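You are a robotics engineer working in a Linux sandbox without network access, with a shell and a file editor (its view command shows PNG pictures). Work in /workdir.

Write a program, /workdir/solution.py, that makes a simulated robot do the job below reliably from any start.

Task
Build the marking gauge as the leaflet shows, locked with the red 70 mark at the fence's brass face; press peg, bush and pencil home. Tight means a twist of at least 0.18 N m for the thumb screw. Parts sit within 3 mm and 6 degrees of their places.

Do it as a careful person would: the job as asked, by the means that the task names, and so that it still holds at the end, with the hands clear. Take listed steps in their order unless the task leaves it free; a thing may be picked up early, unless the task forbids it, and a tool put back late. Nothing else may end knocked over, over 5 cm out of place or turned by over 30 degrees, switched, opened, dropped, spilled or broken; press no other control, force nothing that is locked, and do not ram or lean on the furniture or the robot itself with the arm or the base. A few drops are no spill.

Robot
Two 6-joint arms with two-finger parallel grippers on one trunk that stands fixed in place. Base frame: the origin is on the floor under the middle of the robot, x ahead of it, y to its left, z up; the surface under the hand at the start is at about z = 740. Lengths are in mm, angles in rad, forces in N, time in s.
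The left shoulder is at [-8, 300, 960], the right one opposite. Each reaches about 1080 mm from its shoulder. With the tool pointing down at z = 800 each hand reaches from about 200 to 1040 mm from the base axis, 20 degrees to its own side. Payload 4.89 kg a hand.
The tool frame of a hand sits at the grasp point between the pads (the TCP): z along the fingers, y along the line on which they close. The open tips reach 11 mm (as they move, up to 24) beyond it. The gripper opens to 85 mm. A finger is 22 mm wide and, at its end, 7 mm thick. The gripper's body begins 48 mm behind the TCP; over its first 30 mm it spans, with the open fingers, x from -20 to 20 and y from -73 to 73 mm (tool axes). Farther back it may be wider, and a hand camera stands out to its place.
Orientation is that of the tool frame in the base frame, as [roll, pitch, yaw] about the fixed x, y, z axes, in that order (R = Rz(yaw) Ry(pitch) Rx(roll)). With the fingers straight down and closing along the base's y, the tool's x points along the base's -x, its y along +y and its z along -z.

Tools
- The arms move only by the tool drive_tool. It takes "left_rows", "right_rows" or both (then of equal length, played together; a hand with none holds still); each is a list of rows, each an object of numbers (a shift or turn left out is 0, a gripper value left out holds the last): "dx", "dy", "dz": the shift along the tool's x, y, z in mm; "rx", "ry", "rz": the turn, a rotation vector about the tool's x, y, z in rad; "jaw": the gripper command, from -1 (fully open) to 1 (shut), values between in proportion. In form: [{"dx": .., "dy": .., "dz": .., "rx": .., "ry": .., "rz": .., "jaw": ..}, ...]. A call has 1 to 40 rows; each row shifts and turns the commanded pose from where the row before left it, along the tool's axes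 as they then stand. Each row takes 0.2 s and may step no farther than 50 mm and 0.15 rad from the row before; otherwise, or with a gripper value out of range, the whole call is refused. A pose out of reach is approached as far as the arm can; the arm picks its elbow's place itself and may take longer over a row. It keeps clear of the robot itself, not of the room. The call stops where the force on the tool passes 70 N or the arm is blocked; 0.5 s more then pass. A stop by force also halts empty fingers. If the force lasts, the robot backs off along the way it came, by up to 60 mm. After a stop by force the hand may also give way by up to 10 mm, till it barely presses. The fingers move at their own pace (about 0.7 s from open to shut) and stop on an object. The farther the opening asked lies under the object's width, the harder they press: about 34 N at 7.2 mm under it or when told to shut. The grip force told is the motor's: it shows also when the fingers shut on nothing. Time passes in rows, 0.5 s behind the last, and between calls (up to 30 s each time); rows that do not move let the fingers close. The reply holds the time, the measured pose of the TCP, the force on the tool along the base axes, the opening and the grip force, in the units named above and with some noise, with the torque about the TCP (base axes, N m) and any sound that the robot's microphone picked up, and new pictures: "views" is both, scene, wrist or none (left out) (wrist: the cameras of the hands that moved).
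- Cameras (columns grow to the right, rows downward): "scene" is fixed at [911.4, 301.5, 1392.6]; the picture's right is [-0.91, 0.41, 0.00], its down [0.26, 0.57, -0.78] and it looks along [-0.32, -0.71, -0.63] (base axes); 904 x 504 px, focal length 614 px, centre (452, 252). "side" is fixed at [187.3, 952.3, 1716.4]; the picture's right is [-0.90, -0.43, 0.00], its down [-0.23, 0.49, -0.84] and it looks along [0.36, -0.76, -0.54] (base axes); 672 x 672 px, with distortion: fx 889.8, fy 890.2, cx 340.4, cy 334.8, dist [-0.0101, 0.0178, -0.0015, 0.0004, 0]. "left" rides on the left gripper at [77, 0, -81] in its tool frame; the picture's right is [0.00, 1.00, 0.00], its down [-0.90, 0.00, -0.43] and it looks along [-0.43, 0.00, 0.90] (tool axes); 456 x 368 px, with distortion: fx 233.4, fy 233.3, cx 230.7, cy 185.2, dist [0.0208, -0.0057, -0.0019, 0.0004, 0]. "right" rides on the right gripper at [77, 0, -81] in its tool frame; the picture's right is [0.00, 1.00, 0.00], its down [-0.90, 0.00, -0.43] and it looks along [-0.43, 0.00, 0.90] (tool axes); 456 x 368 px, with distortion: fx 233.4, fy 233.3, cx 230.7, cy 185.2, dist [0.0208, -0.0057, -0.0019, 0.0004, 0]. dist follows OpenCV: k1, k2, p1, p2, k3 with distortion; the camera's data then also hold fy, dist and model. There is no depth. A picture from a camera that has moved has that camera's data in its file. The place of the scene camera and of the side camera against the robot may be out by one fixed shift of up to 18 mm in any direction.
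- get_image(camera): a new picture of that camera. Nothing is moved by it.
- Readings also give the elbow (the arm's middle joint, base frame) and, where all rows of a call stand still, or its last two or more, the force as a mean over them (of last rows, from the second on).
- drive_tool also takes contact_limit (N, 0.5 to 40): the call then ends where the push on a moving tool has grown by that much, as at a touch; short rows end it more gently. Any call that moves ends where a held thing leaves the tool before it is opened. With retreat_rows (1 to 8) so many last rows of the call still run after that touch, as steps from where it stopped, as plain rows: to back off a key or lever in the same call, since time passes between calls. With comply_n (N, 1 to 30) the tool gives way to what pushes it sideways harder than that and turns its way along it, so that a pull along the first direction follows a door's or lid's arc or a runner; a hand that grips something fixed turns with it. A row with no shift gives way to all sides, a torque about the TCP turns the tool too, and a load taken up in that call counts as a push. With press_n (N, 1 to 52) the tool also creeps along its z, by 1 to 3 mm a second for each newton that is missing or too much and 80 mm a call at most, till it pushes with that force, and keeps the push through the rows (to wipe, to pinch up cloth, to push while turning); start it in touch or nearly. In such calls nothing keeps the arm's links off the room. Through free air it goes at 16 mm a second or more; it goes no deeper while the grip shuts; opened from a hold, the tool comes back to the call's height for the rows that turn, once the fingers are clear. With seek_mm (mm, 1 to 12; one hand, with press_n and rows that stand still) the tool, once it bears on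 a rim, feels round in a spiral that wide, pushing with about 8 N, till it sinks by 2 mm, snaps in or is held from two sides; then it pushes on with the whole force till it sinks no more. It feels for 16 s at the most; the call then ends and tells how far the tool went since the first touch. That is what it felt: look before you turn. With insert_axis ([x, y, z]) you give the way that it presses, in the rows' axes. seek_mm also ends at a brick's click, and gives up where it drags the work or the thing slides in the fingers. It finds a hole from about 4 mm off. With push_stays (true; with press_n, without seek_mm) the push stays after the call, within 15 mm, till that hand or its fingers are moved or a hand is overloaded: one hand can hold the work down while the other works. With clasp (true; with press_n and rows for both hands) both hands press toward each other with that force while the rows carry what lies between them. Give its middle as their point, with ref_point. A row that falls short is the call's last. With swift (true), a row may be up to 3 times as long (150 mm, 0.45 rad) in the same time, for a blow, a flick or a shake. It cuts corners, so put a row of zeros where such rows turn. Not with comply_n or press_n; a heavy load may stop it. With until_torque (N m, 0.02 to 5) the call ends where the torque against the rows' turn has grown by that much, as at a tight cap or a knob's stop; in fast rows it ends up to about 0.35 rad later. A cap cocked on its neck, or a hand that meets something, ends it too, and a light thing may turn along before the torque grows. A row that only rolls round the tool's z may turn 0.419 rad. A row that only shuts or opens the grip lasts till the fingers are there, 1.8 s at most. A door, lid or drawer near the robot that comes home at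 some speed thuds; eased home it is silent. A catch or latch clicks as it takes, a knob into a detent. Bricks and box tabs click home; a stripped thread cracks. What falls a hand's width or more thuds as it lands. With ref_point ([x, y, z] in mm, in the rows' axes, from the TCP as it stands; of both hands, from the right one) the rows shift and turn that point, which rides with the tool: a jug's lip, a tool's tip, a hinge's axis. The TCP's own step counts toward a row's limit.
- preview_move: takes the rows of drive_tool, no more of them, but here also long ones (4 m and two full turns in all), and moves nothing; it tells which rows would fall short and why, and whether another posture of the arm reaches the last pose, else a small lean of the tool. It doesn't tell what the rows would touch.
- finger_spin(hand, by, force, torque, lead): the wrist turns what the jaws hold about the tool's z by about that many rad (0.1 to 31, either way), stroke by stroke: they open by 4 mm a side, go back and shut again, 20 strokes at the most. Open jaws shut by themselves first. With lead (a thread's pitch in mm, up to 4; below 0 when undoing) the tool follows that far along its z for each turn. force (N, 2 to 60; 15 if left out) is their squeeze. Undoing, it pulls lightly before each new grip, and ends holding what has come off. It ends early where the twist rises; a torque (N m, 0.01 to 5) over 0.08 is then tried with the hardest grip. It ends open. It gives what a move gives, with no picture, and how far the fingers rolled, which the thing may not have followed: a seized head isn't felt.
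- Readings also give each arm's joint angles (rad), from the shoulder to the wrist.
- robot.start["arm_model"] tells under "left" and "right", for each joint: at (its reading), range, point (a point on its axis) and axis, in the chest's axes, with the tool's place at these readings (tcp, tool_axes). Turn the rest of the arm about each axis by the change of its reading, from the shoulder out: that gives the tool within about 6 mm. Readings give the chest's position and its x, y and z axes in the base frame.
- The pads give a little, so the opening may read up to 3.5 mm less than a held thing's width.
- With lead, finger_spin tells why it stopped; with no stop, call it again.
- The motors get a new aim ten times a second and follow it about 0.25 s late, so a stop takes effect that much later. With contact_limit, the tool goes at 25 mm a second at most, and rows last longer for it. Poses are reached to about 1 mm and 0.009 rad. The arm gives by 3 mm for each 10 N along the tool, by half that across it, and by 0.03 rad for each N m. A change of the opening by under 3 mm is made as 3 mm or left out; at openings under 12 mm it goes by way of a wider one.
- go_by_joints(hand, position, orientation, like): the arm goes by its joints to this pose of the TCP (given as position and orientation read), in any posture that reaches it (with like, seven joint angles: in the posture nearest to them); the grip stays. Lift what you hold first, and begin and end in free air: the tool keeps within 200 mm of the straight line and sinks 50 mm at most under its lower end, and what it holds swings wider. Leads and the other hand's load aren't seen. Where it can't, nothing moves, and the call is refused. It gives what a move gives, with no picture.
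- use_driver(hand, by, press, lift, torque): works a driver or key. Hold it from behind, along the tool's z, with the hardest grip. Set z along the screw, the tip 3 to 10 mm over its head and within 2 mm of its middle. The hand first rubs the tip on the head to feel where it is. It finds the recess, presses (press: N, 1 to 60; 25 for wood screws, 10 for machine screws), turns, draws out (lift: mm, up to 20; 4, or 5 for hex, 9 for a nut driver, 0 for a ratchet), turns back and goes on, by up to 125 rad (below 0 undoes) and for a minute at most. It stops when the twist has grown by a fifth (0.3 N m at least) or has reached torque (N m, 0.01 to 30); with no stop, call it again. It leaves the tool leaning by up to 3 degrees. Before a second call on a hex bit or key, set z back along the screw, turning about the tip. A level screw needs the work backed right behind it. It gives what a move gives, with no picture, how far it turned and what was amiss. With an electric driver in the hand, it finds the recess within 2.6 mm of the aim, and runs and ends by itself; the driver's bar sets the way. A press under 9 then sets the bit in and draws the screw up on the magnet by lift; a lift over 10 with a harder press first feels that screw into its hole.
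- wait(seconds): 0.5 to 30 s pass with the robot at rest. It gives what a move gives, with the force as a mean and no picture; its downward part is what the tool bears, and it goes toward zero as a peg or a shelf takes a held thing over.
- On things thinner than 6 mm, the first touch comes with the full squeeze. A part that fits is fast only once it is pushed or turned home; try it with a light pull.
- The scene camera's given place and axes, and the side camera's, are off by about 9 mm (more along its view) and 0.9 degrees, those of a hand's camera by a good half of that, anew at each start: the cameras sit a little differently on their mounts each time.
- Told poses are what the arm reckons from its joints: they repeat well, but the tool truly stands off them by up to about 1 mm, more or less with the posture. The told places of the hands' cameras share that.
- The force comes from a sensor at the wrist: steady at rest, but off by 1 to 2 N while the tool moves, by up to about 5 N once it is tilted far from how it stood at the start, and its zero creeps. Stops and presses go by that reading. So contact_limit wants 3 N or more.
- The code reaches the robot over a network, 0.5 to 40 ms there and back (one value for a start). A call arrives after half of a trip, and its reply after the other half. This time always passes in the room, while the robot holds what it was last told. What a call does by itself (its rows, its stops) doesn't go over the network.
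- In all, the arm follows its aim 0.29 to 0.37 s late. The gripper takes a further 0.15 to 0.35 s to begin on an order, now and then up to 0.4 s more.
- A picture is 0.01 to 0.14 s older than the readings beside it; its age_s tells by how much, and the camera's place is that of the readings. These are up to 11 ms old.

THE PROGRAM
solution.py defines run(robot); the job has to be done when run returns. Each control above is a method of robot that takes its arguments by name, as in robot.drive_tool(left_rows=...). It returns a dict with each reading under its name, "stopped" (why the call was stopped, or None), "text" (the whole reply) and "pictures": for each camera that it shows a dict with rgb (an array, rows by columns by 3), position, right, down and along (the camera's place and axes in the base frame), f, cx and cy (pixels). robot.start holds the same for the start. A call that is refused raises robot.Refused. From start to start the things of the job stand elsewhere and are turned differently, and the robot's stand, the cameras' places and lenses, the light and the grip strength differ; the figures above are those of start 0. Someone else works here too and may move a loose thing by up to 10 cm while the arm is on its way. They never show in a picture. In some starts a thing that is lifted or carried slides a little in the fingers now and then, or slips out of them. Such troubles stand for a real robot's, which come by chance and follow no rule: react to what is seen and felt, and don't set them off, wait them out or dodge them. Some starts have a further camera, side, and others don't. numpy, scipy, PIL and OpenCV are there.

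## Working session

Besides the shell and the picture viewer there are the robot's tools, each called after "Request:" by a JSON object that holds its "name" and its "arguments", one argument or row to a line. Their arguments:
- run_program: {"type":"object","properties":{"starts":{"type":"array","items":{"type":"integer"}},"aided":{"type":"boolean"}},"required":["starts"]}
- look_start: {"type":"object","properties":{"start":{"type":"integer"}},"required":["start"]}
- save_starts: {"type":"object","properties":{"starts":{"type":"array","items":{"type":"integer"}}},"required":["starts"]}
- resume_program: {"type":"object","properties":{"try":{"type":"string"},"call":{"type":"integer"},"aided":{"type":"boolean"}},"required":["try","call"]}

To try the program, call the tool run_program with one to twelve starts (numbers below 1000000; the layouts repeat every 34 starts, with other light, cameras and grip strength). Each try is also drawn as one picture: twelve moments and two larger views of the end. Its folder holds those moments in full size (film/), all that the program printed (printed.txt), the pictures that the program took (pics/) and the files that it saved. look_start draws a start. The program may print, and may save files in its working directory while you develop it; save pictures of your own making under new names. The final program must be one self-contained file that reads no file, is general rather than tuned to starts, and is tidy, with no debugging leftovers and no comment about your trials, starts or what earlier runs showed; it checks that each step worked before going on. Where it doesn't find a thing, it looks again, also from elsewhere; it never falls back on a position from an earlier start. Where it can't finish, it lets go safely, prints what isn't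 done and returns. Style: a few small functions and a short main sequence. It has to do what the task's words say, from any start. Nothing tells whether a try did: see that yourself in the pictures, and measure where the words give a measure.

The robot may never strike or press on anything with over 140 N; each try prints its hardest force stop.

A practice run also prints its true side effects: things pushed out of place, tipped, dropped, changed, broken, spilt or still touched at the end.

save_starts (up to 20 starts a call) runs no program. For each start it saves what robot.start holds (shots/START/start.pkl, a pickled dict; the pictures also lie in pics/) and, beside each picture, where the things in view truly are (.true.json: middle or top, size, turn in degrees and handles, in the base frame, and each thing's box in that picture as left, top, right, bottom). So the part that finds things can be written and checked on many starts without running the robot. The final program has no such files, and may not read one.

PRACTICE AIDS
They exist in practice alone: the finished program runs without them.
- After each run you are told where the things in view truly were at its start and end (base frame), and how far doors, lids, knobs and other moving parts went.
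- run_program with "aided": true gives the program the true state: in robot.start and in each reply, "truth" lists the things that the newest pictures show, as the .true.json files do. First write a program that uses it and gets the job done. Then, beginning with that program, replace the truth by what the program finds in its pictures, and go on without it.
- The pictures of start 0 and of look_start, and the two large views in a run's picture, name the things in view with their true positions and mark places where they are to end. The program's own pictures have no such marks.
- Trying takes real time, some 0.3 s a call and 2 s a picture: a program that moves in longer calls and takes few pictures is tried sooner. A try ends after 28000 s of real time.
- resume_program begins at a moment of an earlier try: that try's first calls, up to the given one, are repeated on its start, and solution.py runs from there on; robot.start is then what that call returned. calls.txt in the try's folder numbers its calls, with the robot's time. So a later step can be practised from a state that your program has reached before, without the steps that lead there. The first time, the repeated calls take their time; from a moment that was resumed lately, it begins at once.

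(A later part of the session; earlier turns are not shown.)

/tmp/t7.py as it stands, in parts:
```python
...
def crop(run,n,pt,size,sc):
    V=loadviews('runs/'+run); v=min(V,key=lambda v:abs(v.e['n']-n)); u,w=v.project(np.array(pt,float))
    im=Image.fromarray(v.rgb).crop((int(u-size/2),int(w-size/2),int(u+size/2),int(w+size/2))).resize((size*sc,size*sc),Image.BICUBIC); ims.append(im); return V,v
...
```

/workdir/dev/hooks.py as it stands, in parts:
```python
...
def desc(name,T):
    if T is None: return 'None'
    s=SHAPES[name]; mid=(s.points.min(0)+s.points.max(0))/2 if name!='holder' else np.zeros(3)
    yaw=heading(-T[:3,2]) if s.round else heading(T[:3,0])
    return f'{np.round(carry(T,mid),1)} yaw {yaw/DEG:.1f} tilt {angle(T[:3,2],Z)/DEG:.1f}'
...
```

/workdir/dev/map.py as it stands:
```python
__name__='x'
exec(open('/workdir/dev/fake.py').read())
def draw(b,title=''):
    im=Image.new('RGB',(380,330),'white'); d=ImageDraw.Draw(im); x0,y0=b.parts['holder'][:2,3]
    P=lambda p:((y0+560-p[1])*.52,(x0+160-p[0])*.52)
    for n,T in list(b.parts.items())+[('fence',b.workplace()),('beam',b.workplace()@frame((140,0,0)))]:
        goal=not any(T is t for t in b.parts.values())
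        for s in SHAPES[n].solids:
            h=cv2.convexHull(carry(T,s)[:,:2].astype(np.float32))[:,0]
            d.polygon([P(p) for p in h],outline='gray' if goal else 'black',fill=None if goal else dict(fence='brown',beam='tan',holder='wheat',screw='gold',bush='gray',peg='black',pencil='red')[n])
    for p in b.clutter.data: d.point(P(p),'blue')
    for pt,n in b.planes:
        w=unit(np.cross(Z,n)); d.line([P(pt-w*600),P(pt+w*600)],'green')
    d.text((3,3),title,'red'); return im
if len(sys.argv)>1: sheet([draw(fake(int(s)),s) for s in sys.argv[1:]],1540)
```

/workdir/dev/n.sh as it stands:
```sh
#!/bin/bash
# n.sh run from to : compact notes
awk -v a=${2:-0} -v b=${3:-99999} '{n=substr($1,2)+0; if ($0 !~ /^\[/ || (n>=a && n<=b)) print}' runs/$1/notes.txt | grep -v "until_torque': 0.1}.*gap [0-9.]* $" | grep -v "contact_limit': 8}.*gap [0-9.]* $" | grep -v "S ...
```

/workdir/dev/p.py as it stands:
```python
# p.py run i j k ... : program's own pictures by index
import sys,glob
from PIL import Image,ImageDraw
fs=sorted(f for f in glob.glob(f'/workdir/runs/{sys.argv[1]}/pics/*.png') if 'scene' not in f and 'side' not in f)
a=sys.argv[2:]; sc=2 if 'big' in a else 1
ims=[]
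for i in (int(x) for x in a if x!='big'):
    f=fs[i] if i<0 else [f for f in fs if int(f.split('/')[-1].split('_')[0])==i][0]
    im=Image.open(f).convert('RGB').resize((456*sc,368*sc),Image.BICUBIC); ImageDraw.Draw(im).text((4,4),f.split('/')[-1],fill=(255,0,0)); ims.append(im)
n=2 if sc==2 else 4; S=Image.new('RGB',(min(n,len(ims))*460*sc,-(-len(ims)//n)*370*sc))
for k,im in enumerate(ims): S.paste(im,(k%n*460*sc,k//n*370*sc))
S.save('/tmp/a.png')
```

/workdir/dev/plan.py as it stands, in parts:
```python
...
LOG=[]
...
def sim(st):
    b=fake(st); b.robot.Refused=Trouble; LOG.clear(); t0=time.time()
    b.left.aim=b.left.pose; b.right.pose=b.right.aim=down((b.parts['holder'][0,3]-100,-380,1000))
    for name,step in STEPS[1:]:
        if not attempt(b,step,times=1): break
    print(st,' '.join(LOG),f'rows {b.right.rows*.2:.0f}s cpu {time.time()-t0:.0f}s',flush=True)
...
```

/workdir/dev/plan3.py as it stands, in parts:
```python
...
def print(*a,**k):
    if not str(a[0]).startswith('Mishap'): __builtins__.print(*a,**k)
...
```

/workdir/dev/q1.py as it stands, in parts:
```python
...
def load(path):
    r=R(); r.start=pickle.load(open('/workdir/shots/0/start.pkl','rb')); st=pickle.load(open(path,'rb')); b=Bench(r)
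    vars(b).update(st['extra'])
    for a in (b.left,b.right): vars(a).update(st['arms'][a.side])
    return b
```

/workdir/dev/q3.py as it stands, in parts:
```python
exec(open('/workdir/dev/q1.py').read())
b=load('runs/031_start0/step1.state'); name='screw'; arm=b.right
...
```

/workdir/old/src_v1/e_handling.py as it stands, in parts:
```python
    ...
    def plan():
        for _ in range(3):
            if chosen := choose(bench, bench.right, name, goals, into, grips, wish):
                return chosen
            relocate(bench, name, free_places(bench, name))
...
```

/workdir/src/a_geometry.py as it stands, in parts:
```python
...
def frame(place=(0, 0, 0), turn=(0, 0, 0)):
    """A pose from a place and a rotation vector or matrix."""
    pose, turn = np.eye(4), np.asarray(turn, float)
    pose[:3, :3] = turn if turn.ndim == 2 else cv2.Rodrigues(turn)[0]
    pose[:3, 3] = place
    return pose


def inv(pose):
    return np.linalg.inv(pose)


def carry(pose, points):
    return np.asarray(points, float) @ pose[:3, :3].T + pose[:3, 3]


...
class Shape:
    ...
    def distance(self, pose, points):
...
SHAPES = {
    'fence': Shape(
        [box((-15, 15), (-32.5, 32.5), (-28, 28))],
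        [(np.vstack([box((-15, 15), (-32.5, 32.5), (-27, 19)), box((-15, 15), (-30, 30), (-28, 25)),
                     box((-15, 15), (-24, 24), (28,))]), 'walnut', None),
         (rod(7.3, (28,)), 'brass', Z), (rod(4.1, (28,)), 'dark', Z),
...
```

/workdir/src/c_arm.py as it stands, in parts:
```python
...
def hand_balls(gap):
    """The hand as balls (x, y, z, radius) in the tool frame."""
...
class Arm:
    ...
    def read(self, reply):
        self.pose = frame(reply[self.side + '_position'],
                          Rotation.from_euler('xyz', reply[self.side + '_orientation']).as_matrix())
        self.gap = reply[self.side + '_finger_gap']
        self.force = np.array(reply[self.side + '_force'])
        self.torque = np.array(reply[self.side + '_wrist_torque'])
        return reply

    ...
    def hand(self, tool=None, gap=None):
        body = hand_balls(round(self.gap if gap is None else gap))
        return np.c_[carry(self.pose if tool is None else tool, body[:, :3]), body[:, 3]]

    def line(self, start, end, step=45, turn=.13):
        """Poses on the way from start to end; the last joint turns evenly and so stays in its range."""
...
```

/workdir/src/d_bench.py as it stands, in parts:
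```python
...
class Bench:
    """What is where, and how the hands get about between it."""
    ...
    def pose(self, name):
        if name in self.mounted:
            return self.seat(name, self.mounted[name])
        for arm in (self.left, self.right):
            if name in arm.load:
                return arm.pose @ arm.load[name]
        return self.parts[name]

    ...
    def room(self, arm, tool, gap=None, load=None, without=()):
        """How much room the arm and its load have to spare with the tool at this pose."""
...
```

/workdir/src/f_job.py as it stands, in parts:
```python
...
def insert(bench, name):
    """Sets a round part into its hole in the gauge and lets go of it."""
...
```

```bash
cd /workdir && sed -n 300,345p runs/038_start135/calls.txt | tr '\n' ';'; python3 dev/p.py 038_start135 327 330 352 354 356 358 360 363; ls runs/038_start135/film; W=220 dev/n.sh 039_start135 290 400
```

```text
300 483.2 s drive_tool;301 485.4 s drive_tool;302 486.8 s drive_tool;303 488.5 s drive_tool;304 490.0 s drive_tool;305 498.6 s drive_tool;306 501.7 s drive_tool;307 503.0 s drive_tool;308 504.7 s drive_tool;309 506.4 s drive_tool;310 506.5 s get_image;311 508.0 s drive_tool;312 508.1 s get_image;313 509.6 s drive_tool;314 509.6 s get_image;315 511.2 s drive_tool;316 511.2 s get_image;317 514.0 s drive_tool;318 514.0 s get_image;319 515.4 s drive_tool;320 519.0 s drive_tool;321 519.0 s get_image;322 520.1 s drive_tool;323 521.3 s drive_tool;324 523.0 s drive_tool;325 524.1 s drive_tool;326 525.2 s drive_tool;327 526.4 s drive_tool;328 527.9 s drive_tool;329 529.2 s drive_tool;330 532.8 s drive_tool;331 534.1 s drive_tool;332 536.8 s drive_tool;333 538.1 s drive_tool;334 539.7 s drive_tool;335 541.0 s drive_tool;336 546.1 s drive_tool;337 547.3 s drive_tool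;338 551.1 s drive_tool;339 554.2 s drive_tool;340 556.0 s drive_tool;341 557.1 s drive_tool;342 558.2 s drive_tool;343 559.5 s drive_tool;344 562.3 s drive_tool;345 562.3 s get_image;00_0s.png
01_27s.png
02_56s.png
03_85s.png
04_117s.png
05_159s.png
06_212s.png
07_264s.png
08_328s.png
09_406s.png
10_529s.png
11_620s.png
[291] gripped right 30 of 29 [-0.5 -1.5 1.7]
[292] right {} [781.6, -568.7, 789.6] F [-0.8, -0.9, -0.2] gap 0 stopped in row 3 (right hand): the held thing left the tool
[292] TROUBLE the bush has slipped out of the fingers
[302] found bush [ 779.3 -573.1 750.1] yaw 47.1 tilt 80.4 [0.9, 0, 0, 0]
[302] TRUE bush [780, -574, 749] -163 81
[304] spot right beam [ 403.5 -231.2 767.4] yaw -91.1 tilt 0.1 0.76 moved [ 0.2 0.2 -0. ]
[304] TRUE beam [404, -231, 767] -91 0
[304] take bush hold [-19.3 -2.5 -3.5] width 29 along [-0.2 -2.1 -9.8]
[307] spot right bush [ 777.4 -573.1 750.1] yaw 56.8 tilt 80.4 0.5 moved [-1.4 -0.4 0. ]
[307] TRUE bush [780, -574, 749] -163 81
[310] gripped right 32.8 of 29 [-0.6 -1.1 1.4]
[312] TROUBLE the bush is not in the fingers
[320] found bush [ 777.6 -573.7 750.1] yaw 45.5 tilt 80.4 [0.92, 0, 0, 0]
[320] TRUE bush [779, -575, 749] -166 81
[322] spot right beam [ 403.4 -231.4 767.4] yaw -91.1 tilt 0.1 0.77 moved [-0.1 -0.1 -0. ]
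[322] TRUE beam [404, -231, 767] -91 0
[322] take bush hold [-19.3 -2.5 -3.5] width 29 along [-0.2 -2.1 -9.8]
[325] spot right bush [ 776.3 -574.2 750.1] yaw 55.3 tilt 80.4 0.54 moved [-0.9 -0.9 -0. ]
[325] TRUE bush [779, -575, 749] -166 81
[334] gripped right 32.8 of 29 [ 0.2 -1.2 0.8]
[336] TROUBLE the bush is not in the fingers
[344] found bush [ 778. -576.2 750.1] yaw -107.6 tilt 80.4 [0.87, 0, 0, 0]
[344] TRUE bush [778, -575, 749] -168 81
[346] spot right beam [ 403.5 -231.5 767.4] yaw -91.1 tilt 0.1 0.76 moved [ 0.1 -0.1 -0. ]
[346] TRUE beam [404, -231, 767] -91 0
[346] take bush hold [-21. 0.5 3. ] width 29 along [ 3.3 -2.3 -9.2]
[349] spot right bush [ 777.4 -575.1 750.1] yaw -111.7 tilt 80.4 0.83 moved [-0.4 1. -0. ]
[349] TRUE bush [778, -575, 749] -168 81
[353] gripped right 30 of 29 [ 0.4 -1.5 3.4]
[356] right {cl: 4} [574.2, -300, 768.3] F [0.1, -1.2, 1.1] gap 28.8 stopped in row 12 (right hand): TOUCH
[358] take bush hold [-12.2 0. 24.1] width 21 along [-0. -6.1 -7.9]
[361] spot right bush [ 575.2 -305.5 750.1] yaw -91.4 tilt 80.4 0.79 moved [ 0.3 -2. -0. ]
[361] TRUE bush [575, -305, 749] -149 81
[364] gripped right 20.4 of 21 [ 1.3 -3.3 2.7]
[369] over hole [ 401.9 -316.2 799.5] yaw -173.8 tilt 0.5 beam [ 403.5 -231.5 767.4] yaw -91.1 tilt 0.1
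[369] TRUE bush [402, -316, 800] 103 2
[369] TRUE beam [404, -231, 767] -91 0
[369] TRUE fence [404, -230, 768] -91 0
[371] right {cl: 9} [396.6, -305.6, 809.1] F [0.9, -4, 1.6] gap 20.4 
[376] right {cl: 4} [402, -316.3, 811.5] F [-0.3, 0.5, 0.5] gap 0 stopped in row 16 (right hand): TOUCH
[376] touch -0.52
[377] right {'press_n': 30} [403.1, -317.7, 805.6] F [-3.5, -4.5, 28.7] gap 0 heard: snap
[377] TRUE bush [404, -317, 767] 104 3
[377] TRUE beam [405, -232, 768] -91 4
[381] STEP pencil
[383] spot right beam [ 403.6 -231. 767.4] yaw -90.9 tilt 0.1 0.67 moved [ 0.1 0.5 -0. ]
[383] TRUE beam [405, -231, 767] -91 0
[383] take pencil hold [ 0. -0. 53.1] width 10 along [ 0. 0. -10.]
[386] spot right pencil [ 732.7 -510. 786.2] yaw -26.1 tilt 0 0.83 moved [-2.2 1. -0. ]
[386] TRUE pencil [734, -510, 786] -90 1
[394] gripped right 10 of 10 [-0.2 -0.2 -0.7]
[399] over hole [ 403. -315.2 834.9] yaw -68.5 tilt 0.5 beam [ 403.6 -231. 767.4] yaw -90.9 tilt 0.1
[399] TRUE pencil [405, -315, 835] -77 1
[399] TRUE beam [405, -231, 767] -91 0
[399] TRUE fence [404, -230, 768] -91 0
```

View /tmp/a.png

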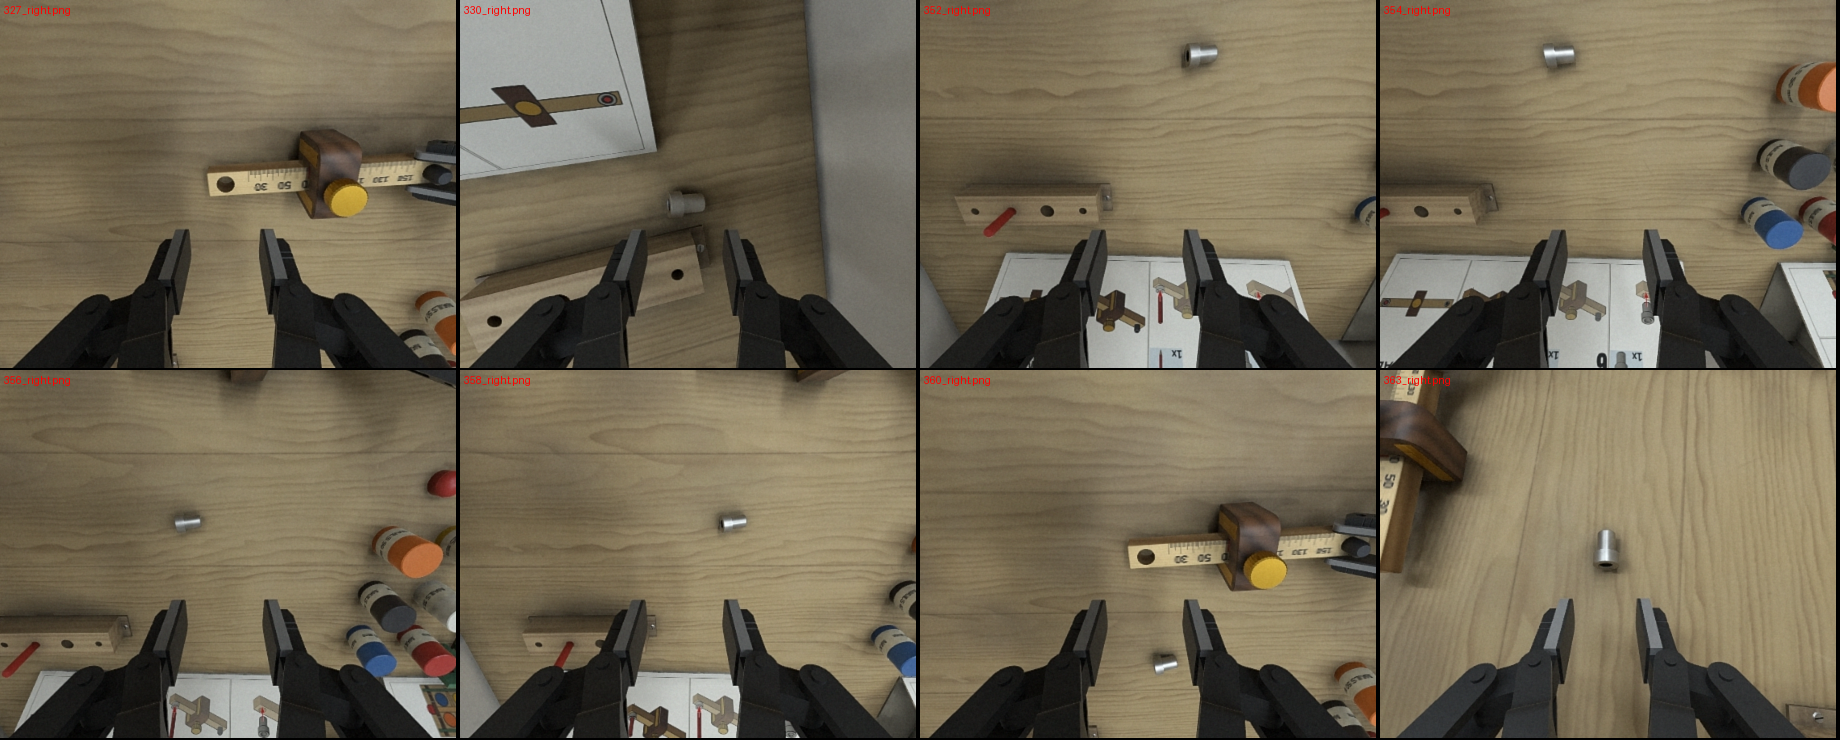

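```bash
cd /workdir && sed -n 284,306p runs/038_start135/calls.txt | tr '\n' ';'
cat > solution.py <<'E'
def run(robot):
    print(robot.start['text'])
    robot.get_image(camera='scene'); robot.get_image(camera='side'); robot.get_image(camera='right')
E
```

```text
284 457.1 s drive_tool;285 458.6 s drive_tool;286 460.5 s drive_tool;287 460.5 s get_image;288 463.7 s drive_tool;289 471.3 s drive_tool;290 471.3 s get_image;291 472.5 s drive_tool;292 473.6 s drive_tool;293 474.7 s drive_tool;294 475.9 s drive_tool;295 477.0 s drive_tool;296 478.7 s drive_tool;297 479.9 s drive_tool;298 481.0 s drive_tool;299 482.1 s drive_tool;300 483.2 s drive_tool;301 485.4 s drive_tool;302 486.8 s drive_tool;303 488.5 s drive_tool;304 490.0 s drive_tool;305 498.6 s drive_tool;306 501.7 s drive_tool;
```

Request:
{"name": "resume_program", "arguments": {
  "try": "038_start135",
  "call": 303
}}

```text
start 135: the program ran to its end; ended at 489 s after 3 calls; force stops 1, the hardest at 77 N; side effects: pg beam is still touched; pg bush is still touched; pg pencil is still touched; picture: runs/040_start135/film.png
truly, at the start (base frame, mm): gauge fence middle [594.0, -239.0, 768.0], turned 123.0 degrees; gauge beam middle [693.0, -222.0, 749.0], turned -106.0 degrees; thumb screw middle [617.0, -478.0, 753.0], turned -123.0 degrees; stop peg middle [735.0, -553.0, 775.0], turned -90.0 degrees; pencil bush middle [779.0, -571.0, 750.0], turned -101.0 degrees; pencil stub middle [734.0, -510.0, 786.0], turned -90.0 degrees; orange nail tin middle [600.0, -48.0, 769.0], turned -113.0 degrees; handle knob middle [530.0, -10.0, 751.0], turned -90.0 degrees; yellow nail tin middle [600.0, 30.0, 769.0], turned -130.0 degrees; black nail tin middle [678.0, -48.0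, 769.0], turned -79.0 degrees; white nail tin middle [678.0, 30.0, 769.0], turned -96.0 degrees; blue nail tin middle [756.0, -48.0, 769.0], turned -45.0 degrees; red nail tin middle [756.0, 30.0, 769.0], turned -62.0 degrees; tote floor middle [610.0, 220.0, 747.0], turned -90.0 degrees
truly, at the end (base frame, mm): gauge fence middle [404.0, -232.0, 768.0], turned -86.0 degrees; gauge beam middle [404.0, -233.0, 767.0], turned -86.0 degrees; thumb screw middle [404.0, -232.0, 796.0], turned -120.0 degrees; stop peg middle [398.0, -148.0, 776.0], turned 18.0 degrees; pencil bush middle [768.0, -538.0, 774.0], turned 124.0 degrees; pencil stub middle [733.0, -509.0, 786.0], turned -89.0 degrees; handle knob middle [530.0, -10.0, 751.0], turned -90.0 degrees; orange nail tin middle [600.0, -48.0, 769.0], turned -113.0 degrees; marking gauge leaflet middle [931.0, -351.0, 873.0], turned -93.0 degrees; yellow nail tin middle [600.0, 30.0, 769.0], turned -130.0 degrees; black nail tin middle [678.0, -48.0, 769.0], turned -79.0 degrees; white nail tin middle [678.0, 30.0, 769.0], turned -96.0 degrees; blue nail tin middle [756.0, -48.0, 769.0], turned -45.0 degrees; red nail tin middle [756.0, 30.0, 769.0], turned -62.0 degrees; tote floor middle [610.0, 220.0, 747.0], turned -90.0 degrees
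clock: 488.5
left_position: [398.4, -138.8, 781.9]
left_orientation: [3.131, -0.911, -1.497]
left_force: [-0.5, -0.1, 0.3]
left_wrist_torque: [0.2, -0.07, 0.0]
left_finger_gap: 22.0
left_finger_force: 27.5
left_joint angles: [0.569, 0.812, 0.0, 2.11, 3.571, 0.878, 2.449]
left_elbow: [316.0, 248.0, 1253.0]
right_position: [765.3, -533.4, 796.8]
right_orientation: [2.906, -0.23, 0.258]
right_force: [7.6, -2.5, -2.4]
right_wrist_torque: [0.13, -0.22, -0.06]
right_finger_gap: 29.2
right_finger_force: 27.7
right_joint angles: [-0.323, 0.695, 0.0, 1.716, 2.733, 1.644, 2.576]
right_elbow: [320.2, -500.1, 1286.9]
right joints allow a turn about the tool's z of: [0.349, -5.585]
chest position: [-0.0, -0.1, 959.9]
chest axes: [[1.0, -0.0001, -0.0003], [0.0001, 1.0, 0.0002], [0.0003, -0.0002, 1.0]]
stops so far: 1, the hardest at 77 N
stopped in row 6 (right hand): the force on the tool passed its limit at 77 N (the readings are from after the stop); the commanded pose is now the measured one
```

```bash
cd /workdir && ls runs/040_start135/pics; python3 - <<'E'
from PIL import Image
import glob
fs=sorted(glob.glob('/workdir/runs/040_start135/pics/*.png'))
print(fs)
S=Image.new('RGB',(1820,1010))
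sc=[f for f in fs if 'scene' in f][-1]; si=[f for f in fs if 'side' in f][-1]; r=[f for f in fs if 'right' in f][-1]
S.paste(Image.open(sc).resize((904,504)),(0,0)); S.paste(Image.open(si).crop((200,150,672,672)).resize((904,1000)),(910,0)); S.paste(Image.open(r).resize((620,500)),(0,508))
S.save('/tmp/a.png')
E
```

```text
346_scene.json
346_scene.png
347_side.json
347_side.png
348_right.json
348_right.png
['/workdir/runs/040_start135/pics/346_scene.png', '/workdir/runs/040_start135/pics/347_side.png', '/workdir/runs/040_start135/pics/348_right.png']
```

View /tmp/a.png

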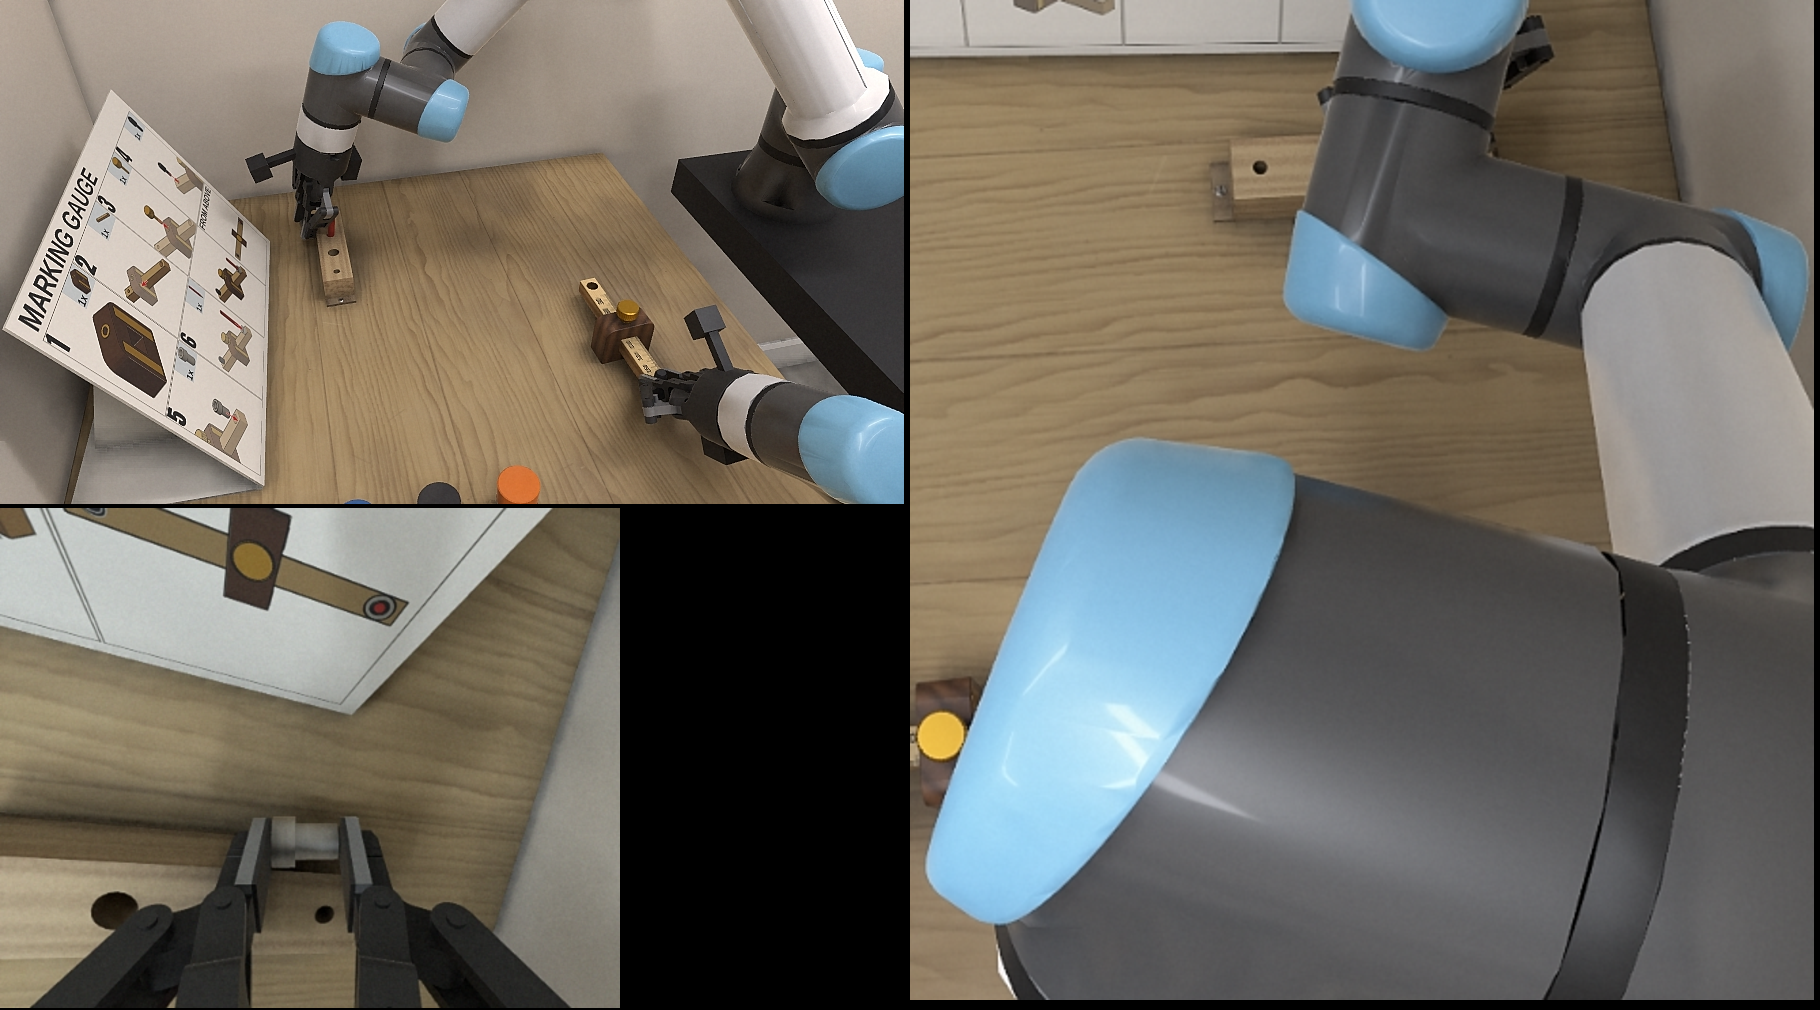

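```bash
cd /workdir && cat dev/q1.py dev/s1.py; cat dev/plan2.py; ls runs/039_start135
```

```text
# planner debugging on a saved state
__name__='x'
exec(open('/workdir/dev/fake.py').read())
def load(path):
    r=R(); r.start=pickle.load(open('/workdir/shots/0/start.pkl','rb')); st=pickle.load(open(path,'rb')); b=Bench(r)
    vars(b).update(st['extra'])
    for a in (b.left,b.right): vars(a).update(st['arms'][a.side])
    return b
exec(open('/workdir/dev/common.py').read())
def loadviews(d,lo=0,hi=10**9,ns=None):
    L=pickle.load(open(d+'/log.pkl','rb'))['views']
    out=[]
    if ns: L=[L[n] if n<0 else min(L,key=lambda e:abs(e['n']-n)) for n in ns]
    for e in L:
        if not lo<=e['n']<=hi: continue
        v=View(e['picture'],e['tcp'],e['mount'],e['wood'],e['hands']); v.rgb=e['picture']['rgb']; v.e=e
        out.append(v)
    return out
def mosaic(views,top,xs,ys,f,step=2):
    grid=level_grid(xs,ys,top,step); vals=[];ws=[]
    for v in views:
        px=v.project(grid); fr=sample(v.free,px)>.9
        ray=grid-v.pose[:3,3]; w=fr*(np.abs(ray[...,2])/np.linalg.norm(ray,axis=-1))**12
        vals.append(sample(f(v),px)); ws.append(w)
    vals=np.array(vals,float); ws=np.array(ws); 
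    b=ws.argmax(0); i,j=np.indices(b.shape)
    return vals[b,i,j]*( (ws.max(0)>0) if vals.ndim==3 else (ws.max(0)>0)[...,None])
if __name__=='__main__':
    ims=[]
    for st in (0,3,8,21,26,29):
        V=loadviews(f'runs/006_start{st}'); top=V[-1].e['top']; peg=truth0(st)['peg']['centre']
        m=mosaic(V[8:],top,(peg[0]-450,peg[0]+300),(peg[1]-250,peg[1]+700),lambda v:v.rgb)
        ims.append(Image.fromarray(m[::-1,::-1].astype(np.uint8)))
    sheet(ims,1450)
__name__='x'
exec(open('/workdir/dev/plan.py').read())
_fo=Arm.follow; H={}
def follow(self,poses,**o):
    for n,h in self.load.items():
        if self.side=='right' and len(poses)>4 and np.linalg.norm((poses[0]-poses[-1])[:2,3])>40:
            z=[carry(p@h,SHAPES[n].points)[:,2].min()-self.top for p in poses]
            LOG.append(f'^{max(z):.0f}')
    return _fo(self,poses,**o)
Arm.follow=follow
_n=note
def note(*a):
    if a[0]=='take': LOG.append(a[1])
    elif a[0]=='TROUBLE': _n(*a)
for st in (map(int,sys.argv[1:]) if sys.argv[1:] else range(34)): sim(st)
calls.txt
film
film.png
log.pkl
notes.txt
pics
printed.txt
solution.py
step0.state
step1.state
step2.state
step3.state
step4.state
step5.state
step6.state
```

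```bash
cd /workdir && cat dev/fake.py dev/plan.py dev/plan3.py; head -20 dev/common.py
```

```text
exec(open('/workdir/dev/common.py').read())
def note(*a): print(*a)
class R: pass
def alltruth(st):
    th={}
    for f in glob.glob(f'/workdir/shots/{st%34}/pics/*.true.json'):
        for t in json.load(open(f))['things']: th[t['name']]=t
    return th
def truepose(name,t):
    s=SHAPES[name]; mid=(s.points.min(0)+s.points.max(0))/2
    if s.round: T=frame(turn=Z*(t['yaw']+180)*DEG)@frame(turn=Y*t['tilt']*DEG)
    else: T=frame(turn=Z*t['yaw']*DEG)
    return shifted(T,np.array(t['centre'])-carry(T,mid))
FOOT={3:(74,86,6),8:(102,50,-4.4),11:(102,40,-4),26:(122,40,.8),29:(122,190,1.3),5:(110,40,1.8),23:(108,70,-2.5),31:(122,40,-1.8),0:(108,100,3.3),21:(122,40,-6.7)}
def fake(st):
    r=R(); r.start=pickle.load(open(f'/workdir/shots/{st}/start.pkl','rb'))
    b=Bench(r); t=truth0(st); x,y,_=t['peg']['centre']; b.top=740.
    h=b.parts['holder']=frame((x,y,776))
    for n in ('peg','pencil'): b.parts[n]=h@frame(Y*HOLES[n])
    for n in ('fence','beam','screw','bush'): b.parts[n]=truepose(n,t[n])
    fx,fy,sl=FOOT.get(st,(100,190,0)); way=unit(np.array([sl,100,0.]))
    b.planes=[(np.array([x,y-141,740.]),Y),(np.array([x+fx,y+fy,740.]),np.cross(Z,way)*np.sin(b.LEAFLET_LEAN)+Z*np.cos(b.LEAFLET_LEAN))]
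    b.clutter=cKDTree(np.vstack([rod(21,[0],x+dx,y+dy) for dx in (-135,-57,21) for dy in (505,583)]+[rod(14,[0],x-205,y+543)])[:,:2])
    b.left.pose=b.left.aim=down((450,300,1050)); b.right.pose=b.right.aim=down((x-190,y+80,930))
    return b
exec(open('/workdir/dev/fake.py').read())
LOG=[]
def note(*a):
    if a[0] in('take',): LOG.append(f"{a[1]}({np.degrees(np.arccos(min(1,-a[-1][2]/10))):.0f},{a[5]})")
    if a[0]=='TROUBLE': LOG.append('TROUBLE '+str(a[1]))
def truth(*a): pass
def save_state(*a): pass
def drive(self,rows,**o):
    self.pose=self.aim; self.rows=getattr(self,'rows',0)+len(rows)+2.5
    if 'jaw' in rows[0]:
        g=(1-rows[0]['jaw'])*42.5; self.gap=max(g,getattr(self,'want',0)) if g<1 else g
    if 'press_n' in o: self.snapped=True
Arm.drive=drive; Arm.look=lambda s:None
_c=close_on
def close_on(arm,tool,width,rough=False):
    arm.want=width; r=_c(arm,tool,width); arm.want=0; return r
def spot(*a): return True
def mark_error(*a): return 0
def fit(shape,pose,*a,**k): return pose
def tighten(arm): return .3
_f=Arm.feel
def feel(self,target,force=5,step=3):
    _f(self,target,force,step); return force==4
Arm.feel=feel
def sim(st):
    b=fake(st); b.robot.Refused=Trouble; LOG.clear(); t0=time.time()
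    b.left.aim=b.left.pose; b.right.pose=b.right.aim=down((b.parts['holder'][0,3]-100,-380,1000))
    for name,step in STEPS[1:]:
        if not attempt(b,step,times=1): break
    print(st,' '.join(LOG),f'rows {b.right.rows*.2:.0f}s cpu {time.time()-t0:.0f}s',flush=True)
if __name__=='__main__':
    for st in (map(int,sys.argv[1:]) if sys.argv[1:] else range(34)): sim(st)
# random layouts
__name__='x'
ARGS=__import__('sys').argv[1:]; __import__('sys').argv[1:]=[]
exec(open('/workdir/dev/plan.py').read())
exec(open('/workdir/dev/map.py').read().split("exec(open('/workdir/dev/fake.py').read())")[1].split('if len(sys.argv)')[0])
def rand(seed):
    g=np.random.default_rng(seed); b=fake(int(g.integers(34))); x,y=b.parts['holder'][:2,3]
    for n in ('fence','beam','screw','bush'): del b.parts[n]
    for n in ('beam','fence','screw','bush'):
        while True:
            p=np.array([x+g.uniform(-250,70),y+g.uniform(-70,420),0]); T=resting(n,frame(p,Z*g.uniform(0,6.3))@stances(n)[0],740.)
            sk=carry(T,SHAPES[n].skin)
            if p[0]>510 and sk[:,0].max()<x+100 and sk[:,1].min()>y-110 and b.space(np.c_[sk,np.zeros(len(sk))],('bench',))>1.5: break
        b.parts[n]=T
    return b
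Bench.recover=lambda s,n:s.lost.discard(n)
def print(*a,**k):
    if not str(a[0]).startswith('Mishap'): __builtins__.print(*a,**k)
bad=[]
for seed in (range(int(ARGS[0]),int(ARGS[1])) if len(ARGS)==2 else map(int,ARGS[1:])):
    b=rand(seed); im=draw(b,str(seed)); b.robot.Refused=Trouble; LOG.clear(); t0=time.time()
    b.right.pose=b.right.aim=down((b.parts['holder'][0,3]-100,-380,1000))
    ok=all(attempt(b,tidy,step,times=3) for _,step in STEPS[1:])
    if len(ARGS)>2 or not ok or any('TROUBLE' in l for l in LOG): print(seed,'ok' if ok else 'FAIL',' '.join(LOG)[:330],f'cpu {time.time()-t0:.0f}',flush=True)
    if not ok: bad.append(im); sheet(bad,1540)
print('done',len(bad))
import pickle,sys,time,glob,json
exec(''.join(open(f).read() for f in sorted(glob.glob('/workdir/src/*.py'))))
from PIL import Image,ImageDraw
np.set_printoptions(precision=1,suppress=True,linewidth=160)
def desc(name,T):
    if T is None: return 'None'
    s=SHAPES[name]; mid=(s.points.min(0)+s.points.max(0))/2 if name!='holder' else np.zeros(3)
    yaw=heading(-T[:3,2]) if s.round else heading(T[:3,0])
    return f'{carry(T,mid)} yaw {yaw/DEG:.1f} tilt {angle(T[:3,2],Z)/DEG:.1f}'
def overlay(view,rgb,items,scale=3,crop=None):
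    im=Image.fromarray((255*(rgb/255.)**.75).astype(np.uint8)).resize((rgb.shape[1]*scale,rgb.shape[0]*scale),Image.BICUBIC); d=ImageDraw.Draw(im); al=[]
    for name,T in items:
        for c,_,px,n in outlines(SHAPES[name],T,view):
            for u,v in (px+.5)*scale: d.rectangle((u-.6,v-.6,u+.6,v+.6),fill=(0,255,255)); al.append((u,v))
    if crop and al:
        al=np.array(al); c=(al.min(0)+al.max(0))/2; im=im.crop((int(c[0]-crop/2),int(c[1]-crop/2),int(c[0]+crop/2),int(c[1]+crop/2)))
    return im
def sheet(ims,W=1500,name='/tmp/a.png'):
    x=y=h=0; S=Image.new('RGB',(W,4000))
    for im in ims:
```

```bash
cd /workdir && cat > dev/plan4.py <<'E'
# audit: least room on the chosen ways
__name__='x'
exec(open('/workdir/dev/plan.py').read())
_go=Bench.go; _mv=Arm.move
def go(self,arm,target):
    start=arm.aim
    def move(a,*st,step=45):
        P=[start]
        for s in st: P+=a.line(P[-1],s,3,.03)
        r=np.array([self.room(a,p) for p in P]); i=r.argmin()
        d=[np.linalg.norm((P[i]-e)[:3,3]) for e in (start,target)]
        if r[i]<3 and r[i]<min(r[0],r[-1])+3 and min(d)>5: LOG.append(f'<{list(a.load)} ends {r[0]:.1f} {r[-1]:.1f} min {r[i]:.1f} at {d[0]:.0f}/{d[1]:.0f}>')
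        if a.load and a.side=='right':
            z=max(carry(p@h,SHAPES[n].points)[:,2].min()-self.top for p in P for n,h in a.load.items())
            if z>55: LOG.append(f'{list(a.load)[0]}^{z:.0f}')
        _mv(a,*st,step=step)
    Arm.move=move
    try: _go(self,arm,target)
    finally: Arm.move=_mv
Bench.go=go
_n=note
def note(*a):
    if a[0]=='TROUBLE': _n(*a)
for st in (map(int,sys.argv[1:]) if sys.argv[1:] else range(34)): sim(st)
E
export OMP_NUM_THREADS=1; nproc; for i in 0 1 2 3; do python3 dev/plan4.py $(seq $i 4 33) > /tmp/p$i.txt & done; wait; cat /tmp/p?.txt | sort -n
```

```text
1
0 screw^76 peg^65 bush^72 pencil^67 rows 284s cpu 15s
1 screw^76 peg^65 bush^57 pencil^67 rows 286s cpu 19s
2 screw^76 peg^65 bush^70 pencil^67 rows 306s cpu 16s
3 screw^76 peg^65 bush^72 pencil^67 rows 312s cpu 13s
4 screw^76 peg^65 bush^72 pencil^67 rows 278s cpu 13s
5 beam^63 screw^76 peg^65 bush^57 pencil^67 rows 302s cpu 54s
6 screw^96 peg^65 bush^57 pencil^67 rows 293s cpu 20s
7 screw^76 peg^65 bush^57 pencil^67 rows 283s cpu 14s
8 beam^63 screw^94 peg^65 bush^57 pencil^67 rows 300s cpu 34s
9 screw^99 peg^65 bush^57 pencil^67 rows 273s cpu 13s
10 screw^99 peg^65 bush^72 pencil^67 rows 283s cpu 15s
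11 screw^99 peg^65 bush^57 pencil^67 rows 285s cpu 12s
12 screw^76 peg^65 bush^57 pencil^67 rows 295s cpu 14s
13 screw^99 peg^65 bush^72 pencil^67 rows 306s cpu 17s
14 screw^76 peg^65 bush^57 pencil^67 rows 287s cpu 17s
15 screw^99 peg^65 bush^57 pencil^67 rows 302s cpu 19s
16 screw^76 peg^65 bush^57 pencil^67 rows 270s cpu 12s
17 screw^96 peg^65 bush^57 pencil^67 rows 292s cpu 22s
18 screw^99 peg^65 bush^57 pencil^67 rows 301s cpu 19s
19 screw^76 peg^65 bush^57 pencil^67 rows 281s cpu 13s
20 screw^99 peg^65 bush^57 pencil^67 rows 307s cpu 20s
21 screw^88 peg^65 bush^70 pencil^67 rows 306s cpu 17s
22 screw^76 peg^65 bush^57 pencil^67 rows 285s cpu 15s
23 screw^99 peg^65 bush^62 pencil^67 rows 296s cpu 19s
24 screw^76 peg^65 bush^57 pencil^67 rows 278s cpu 11s
25 screw^76 peg^65 bush^57 pencil^67 rows 276s cpu 8s
26 screw^76 peg^65 <['bush'] ends 2.7 18.5 min 1.9 at 86/357> bush^67 pencil^67 rows 274s cpu 15s
27 beam^98 screw^96 peg^65 bush^68 pencil^67 rows 287s cpu 34s
28 screw^99 peg^65 bush^72 pencil^67 rows 293s cpu 15s
29 screw^99 peg^65 bush^72 pencil^67 rows 309s cpu 8s
30 screw^76 peg^65 bush^57 pencil^67 rows 280s cpu 14s
31 beam^98 screw^76 peg^65 bush^57 pencil^67 rows 273s cpu 31s
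32 screw^93 peg^65 bush^70 pencil^67 rows 318s cpu 12s
33 screw^76 peg^65 bush^72 pencil^67 rows 306s cpu 13s
```

```bash
cd /workdir && cat > /tmp/t.py <<'E'
exec(open('/workdir/dev/q1.py').read())
b=load('/workdir/runs/039_start135/step4.state')
for n in b.parts: print(n,desc(n,b.pose(n)))
print(b.planes,b.lost,b.mounted)
a=b.right
T=frame([765.3,-533.4,796.8],Rotation.from_euler('xyz',[2.906,-0.23,0.258]).as_matrix())
H=a.hand(T,29)
for n in ('pencil','holder','peg'):
    d=SHAPES[n].distance(b.pose(n),H[:,:3])-H[:,3]; i=d.argmin(); print(n,d[i],hand_balls(29)[i])
P=carry(inv(T),carry(b.pose('pencil'),np.outer([0,20,40,52],Z))); print(P)
# plan
def note(*x): pass
def truth(*x): pass
_mv=Arm.move
def move(s,*st,step=45):
    P=[s.aim]
    for t in st: P+=s.line(P[-1],t,3,.03)
    r=np.array([b.room(s,p) for p in P]); print('move',[np.round(t[:3,3]).tolist() for t in st],r[0].round(1),r[-1].round(1),r.min().round(1),P[r.argmin()][:3,3])
    s.aim=s.pose=st[-1]
Arm.move=move
Arm.settle=lambda *x,**k:None
def feel(s,t,*x): s.aim=s.pose=t; return False
Arm.feel=feel
def grip(s,g): s.gap=max(g,29.)
Arm.grip=grip
def spot(*x): return True
try: insert(b,'bush')
except Exception as e: print(repr(e))
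E
python3 /tmp/t.py
```

```text
holder [ 735.  -552.9  776.2] yaw 0.1 tilt 0.0
peg [ 406.8 -145.9  775.9] yaw 179.5 tilt 0.1
pencil [ 734.9 -510.9  786.2] yaw -28.4 tilt 0.0
fence [ 405.2 -230.9  768.2] yaw -91.0 tilt 0.1
beam [ 405.2 -230.9  767.4] yaw -91.0 tilt 0.1
screw [ 405.3 -230.9  796.9] yaw 179.5 tilt 0.1
bush [ 779.5 -571.8  750.1] yaw -100.6 tilt 80.4
[(array([ 455. , -694.9,  740.2]), array([0., 1., 0.])), (array([ 835. , -442.9,  740.2]), array([-0.8,  0. ,  0.5]))] set() {'fence': 0, 'screw': 0, 'peg': 0}
pencil -3.4000458658747057 [ -9.  -15.7 -45.9  10. ]
holder -0.10094246940938945 [ -5.  -21.5  12.5   5.7]
peg 442.70012808204103 [ -8.  -53.9 -69.2  12. ]
[[-27.7 -32.1   7.3]
 [-23.2 -27.6 -11.6]
 [-18.6 -23.  -30.5]
 [-15.9 -20.3 -41.9]]
move [[405.0, -230.0, 891.0], [769.0, -559.0, 891.0], [769.0, -559.0, 829.0]] 22.0 12.1 12.1 [ 768.6 -558.9  891. ]
move [[777.0, -565.0, 796.0]] 12.1 6.6 6.6 [ 776.6 -565.   795.7]
move [[782.0, -569.0, 790.0]] -1.5 2.7 -1.5 [ 782.4 -569.4  771.7]
move [[782.0, -569.0, 790.0], [782.0, -193.0, 790.0], [570.0, -294.0, 790.0], [570.0, -294.0, 788.0]] 2.7 16.8 2.6 [ 782.4 -417.   789.7]
move [[565.0, -300.0, 824.0]] -2.5 44.8 -2.5 [ 569.7 -294.3  764.4]
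move [[534.0, -341.0, 814.0]] 37.3 48.9 37.3 [ 564.9 -300.   823.9]
move [[549.0, -326.0, 787.0]] 48.9 18.0 18.0 [ 548.8 -326.2  786.5]
move [[534.0, -341.0, 814.0]] 1.3 48.9 1.3 [ 559.6 -315.4  766.7]
Trouble('the bush is not in the fingers')
```

Request:
{"name": "resume_program", "arguments": {
  "try": "038_start135",
  "call": 302
}}

```text
start 135: the program ran to its end; ended at 487 s after 3 calls; force stops 0; side effects: pg beam is still touched; pg bush is still touched; picture: runs/041_start135/film.png
truly, at the start (base frame, mm): gauge fence middle [594.0, -239.0, 768.0], turned 123.0 degrees; gauge beam middle [693.0, -222.0, 749.0], turned -106.0 degrees; thumb screw middle [617.0, -478.0, 753.0], turned -123.0 degrees; stop peg middle [735.0, -553.0, 775.0], turned -90.0 degrees; pencil bush middle [779.0, -571.0, 750.0], turned -101.0 degrees; pencil stub middle [734.0, -510.0, 786.0], turned -90.0 degrees; orange nail tin middle [600.0, -48.0, 769.0], turned -113.0 degrees; handle knob middle [530.0, -10.0, 751.0], turned -90.0 degrees; yellow nail tin middle [600.0, 30.0, 769.0], turned -130.0 degrees; black nail tin middle [678.0, -48.0, 769.0], turned -79.0 degrees; white nail tin middle [678.0, 30.0, 769.0], turned -96.0 degrees; blue nail tin middle [756.0, -48.0, 769.0], turned -45.0 degrees; red nail tin middle [756.0, 30.0, 769.0], turned -62.0 degrees; tote floor middle [610.0, 220.0, 747.0], turned -90.0 degrees
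truly, at the end (base frame, mm): gauge fence middle [403.0, -232.0, 768.0], turned -87.0 degrees; gauge beam middle [403.0, -233.0, 767.0], turned -86.0 degrees; thumb screw middle [404.0, -232.0, 796.0], turned -121.0 degrees; stop peg middle [398.0, -148.0, 776.0], turned 18.0 degrees; pencil bush middle [780.0, -571.0, 767.0], turned -102.0 degrees; pencil stub middle [734.0, -510.0, 786.0], turned -90.0 degrees; handle knob middle [530.0, -10.0, 751.0], turned -90.0 degrees; orange nail tin middle [600.0, -48.0, 769.0], turned -113.0 degrees; marking gauge leaflet middle [931.0, -351.0, 873.0], turned -93.0 degrees; yellow nail tin middle [600.0, 30.0, 769.0], turned -130.0 degrees; black nail tin middle [678.0, -48.0, 769.0], turned -79.0 degrees; white nail tin middle [678.0, 30.0, 769.0], turned -96.0 degrees; blue nail tin middle [756.0, -48.0, 769.0], turned -45.0 degrees; red nail tin middle [756.0, 30.0, 769.0], turned -62.0 degrees; tote floor middle [610.0, 220.0, 747.0], turned -90.0 degrees
clock: 486.8
left_position: [398.1, -138.6, 781.5]
left_orientation: [3.133, -0.915, -1.499]
left_force: [-0.7, 0.1, 0.4]
left_wrist_torque: [0.1, -0.12, 0.01]
left_finger_gap: 22.0
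left_finger_force: 27.5
left_joint angles: [0.567, 0.815, 0.0, 2.11, 3.576, 0.874, 2.449]
left_elbow: [317.0, 248.0, 1252.0]
right_position: [781.8, -569.2, 789.7]
right_orientation: [3.002, -0.263, -0.157]
right_force: [-0.1, -1.1, -0.6]
right_wrist_torque: [0.15, -0.02, 0.02]
right_finger_gap: 29.6
right_finger_force: 27.7
right_joint angles: [-0.358, 0.747, 0.0, 1.614, 2.648, 1.656, 2.946]
right_elbow: [333.2, -515.1, 1271.9]
right joints allow a turn about the tool's z of: [0.0, -5.934]
chest position: [-0.2, 0.0, 959.9]
chest axes: [[1.0, 0.0, 0.0], [0.0, 1.0, 0.0], [0.0, 0.0, 1.0]]
```

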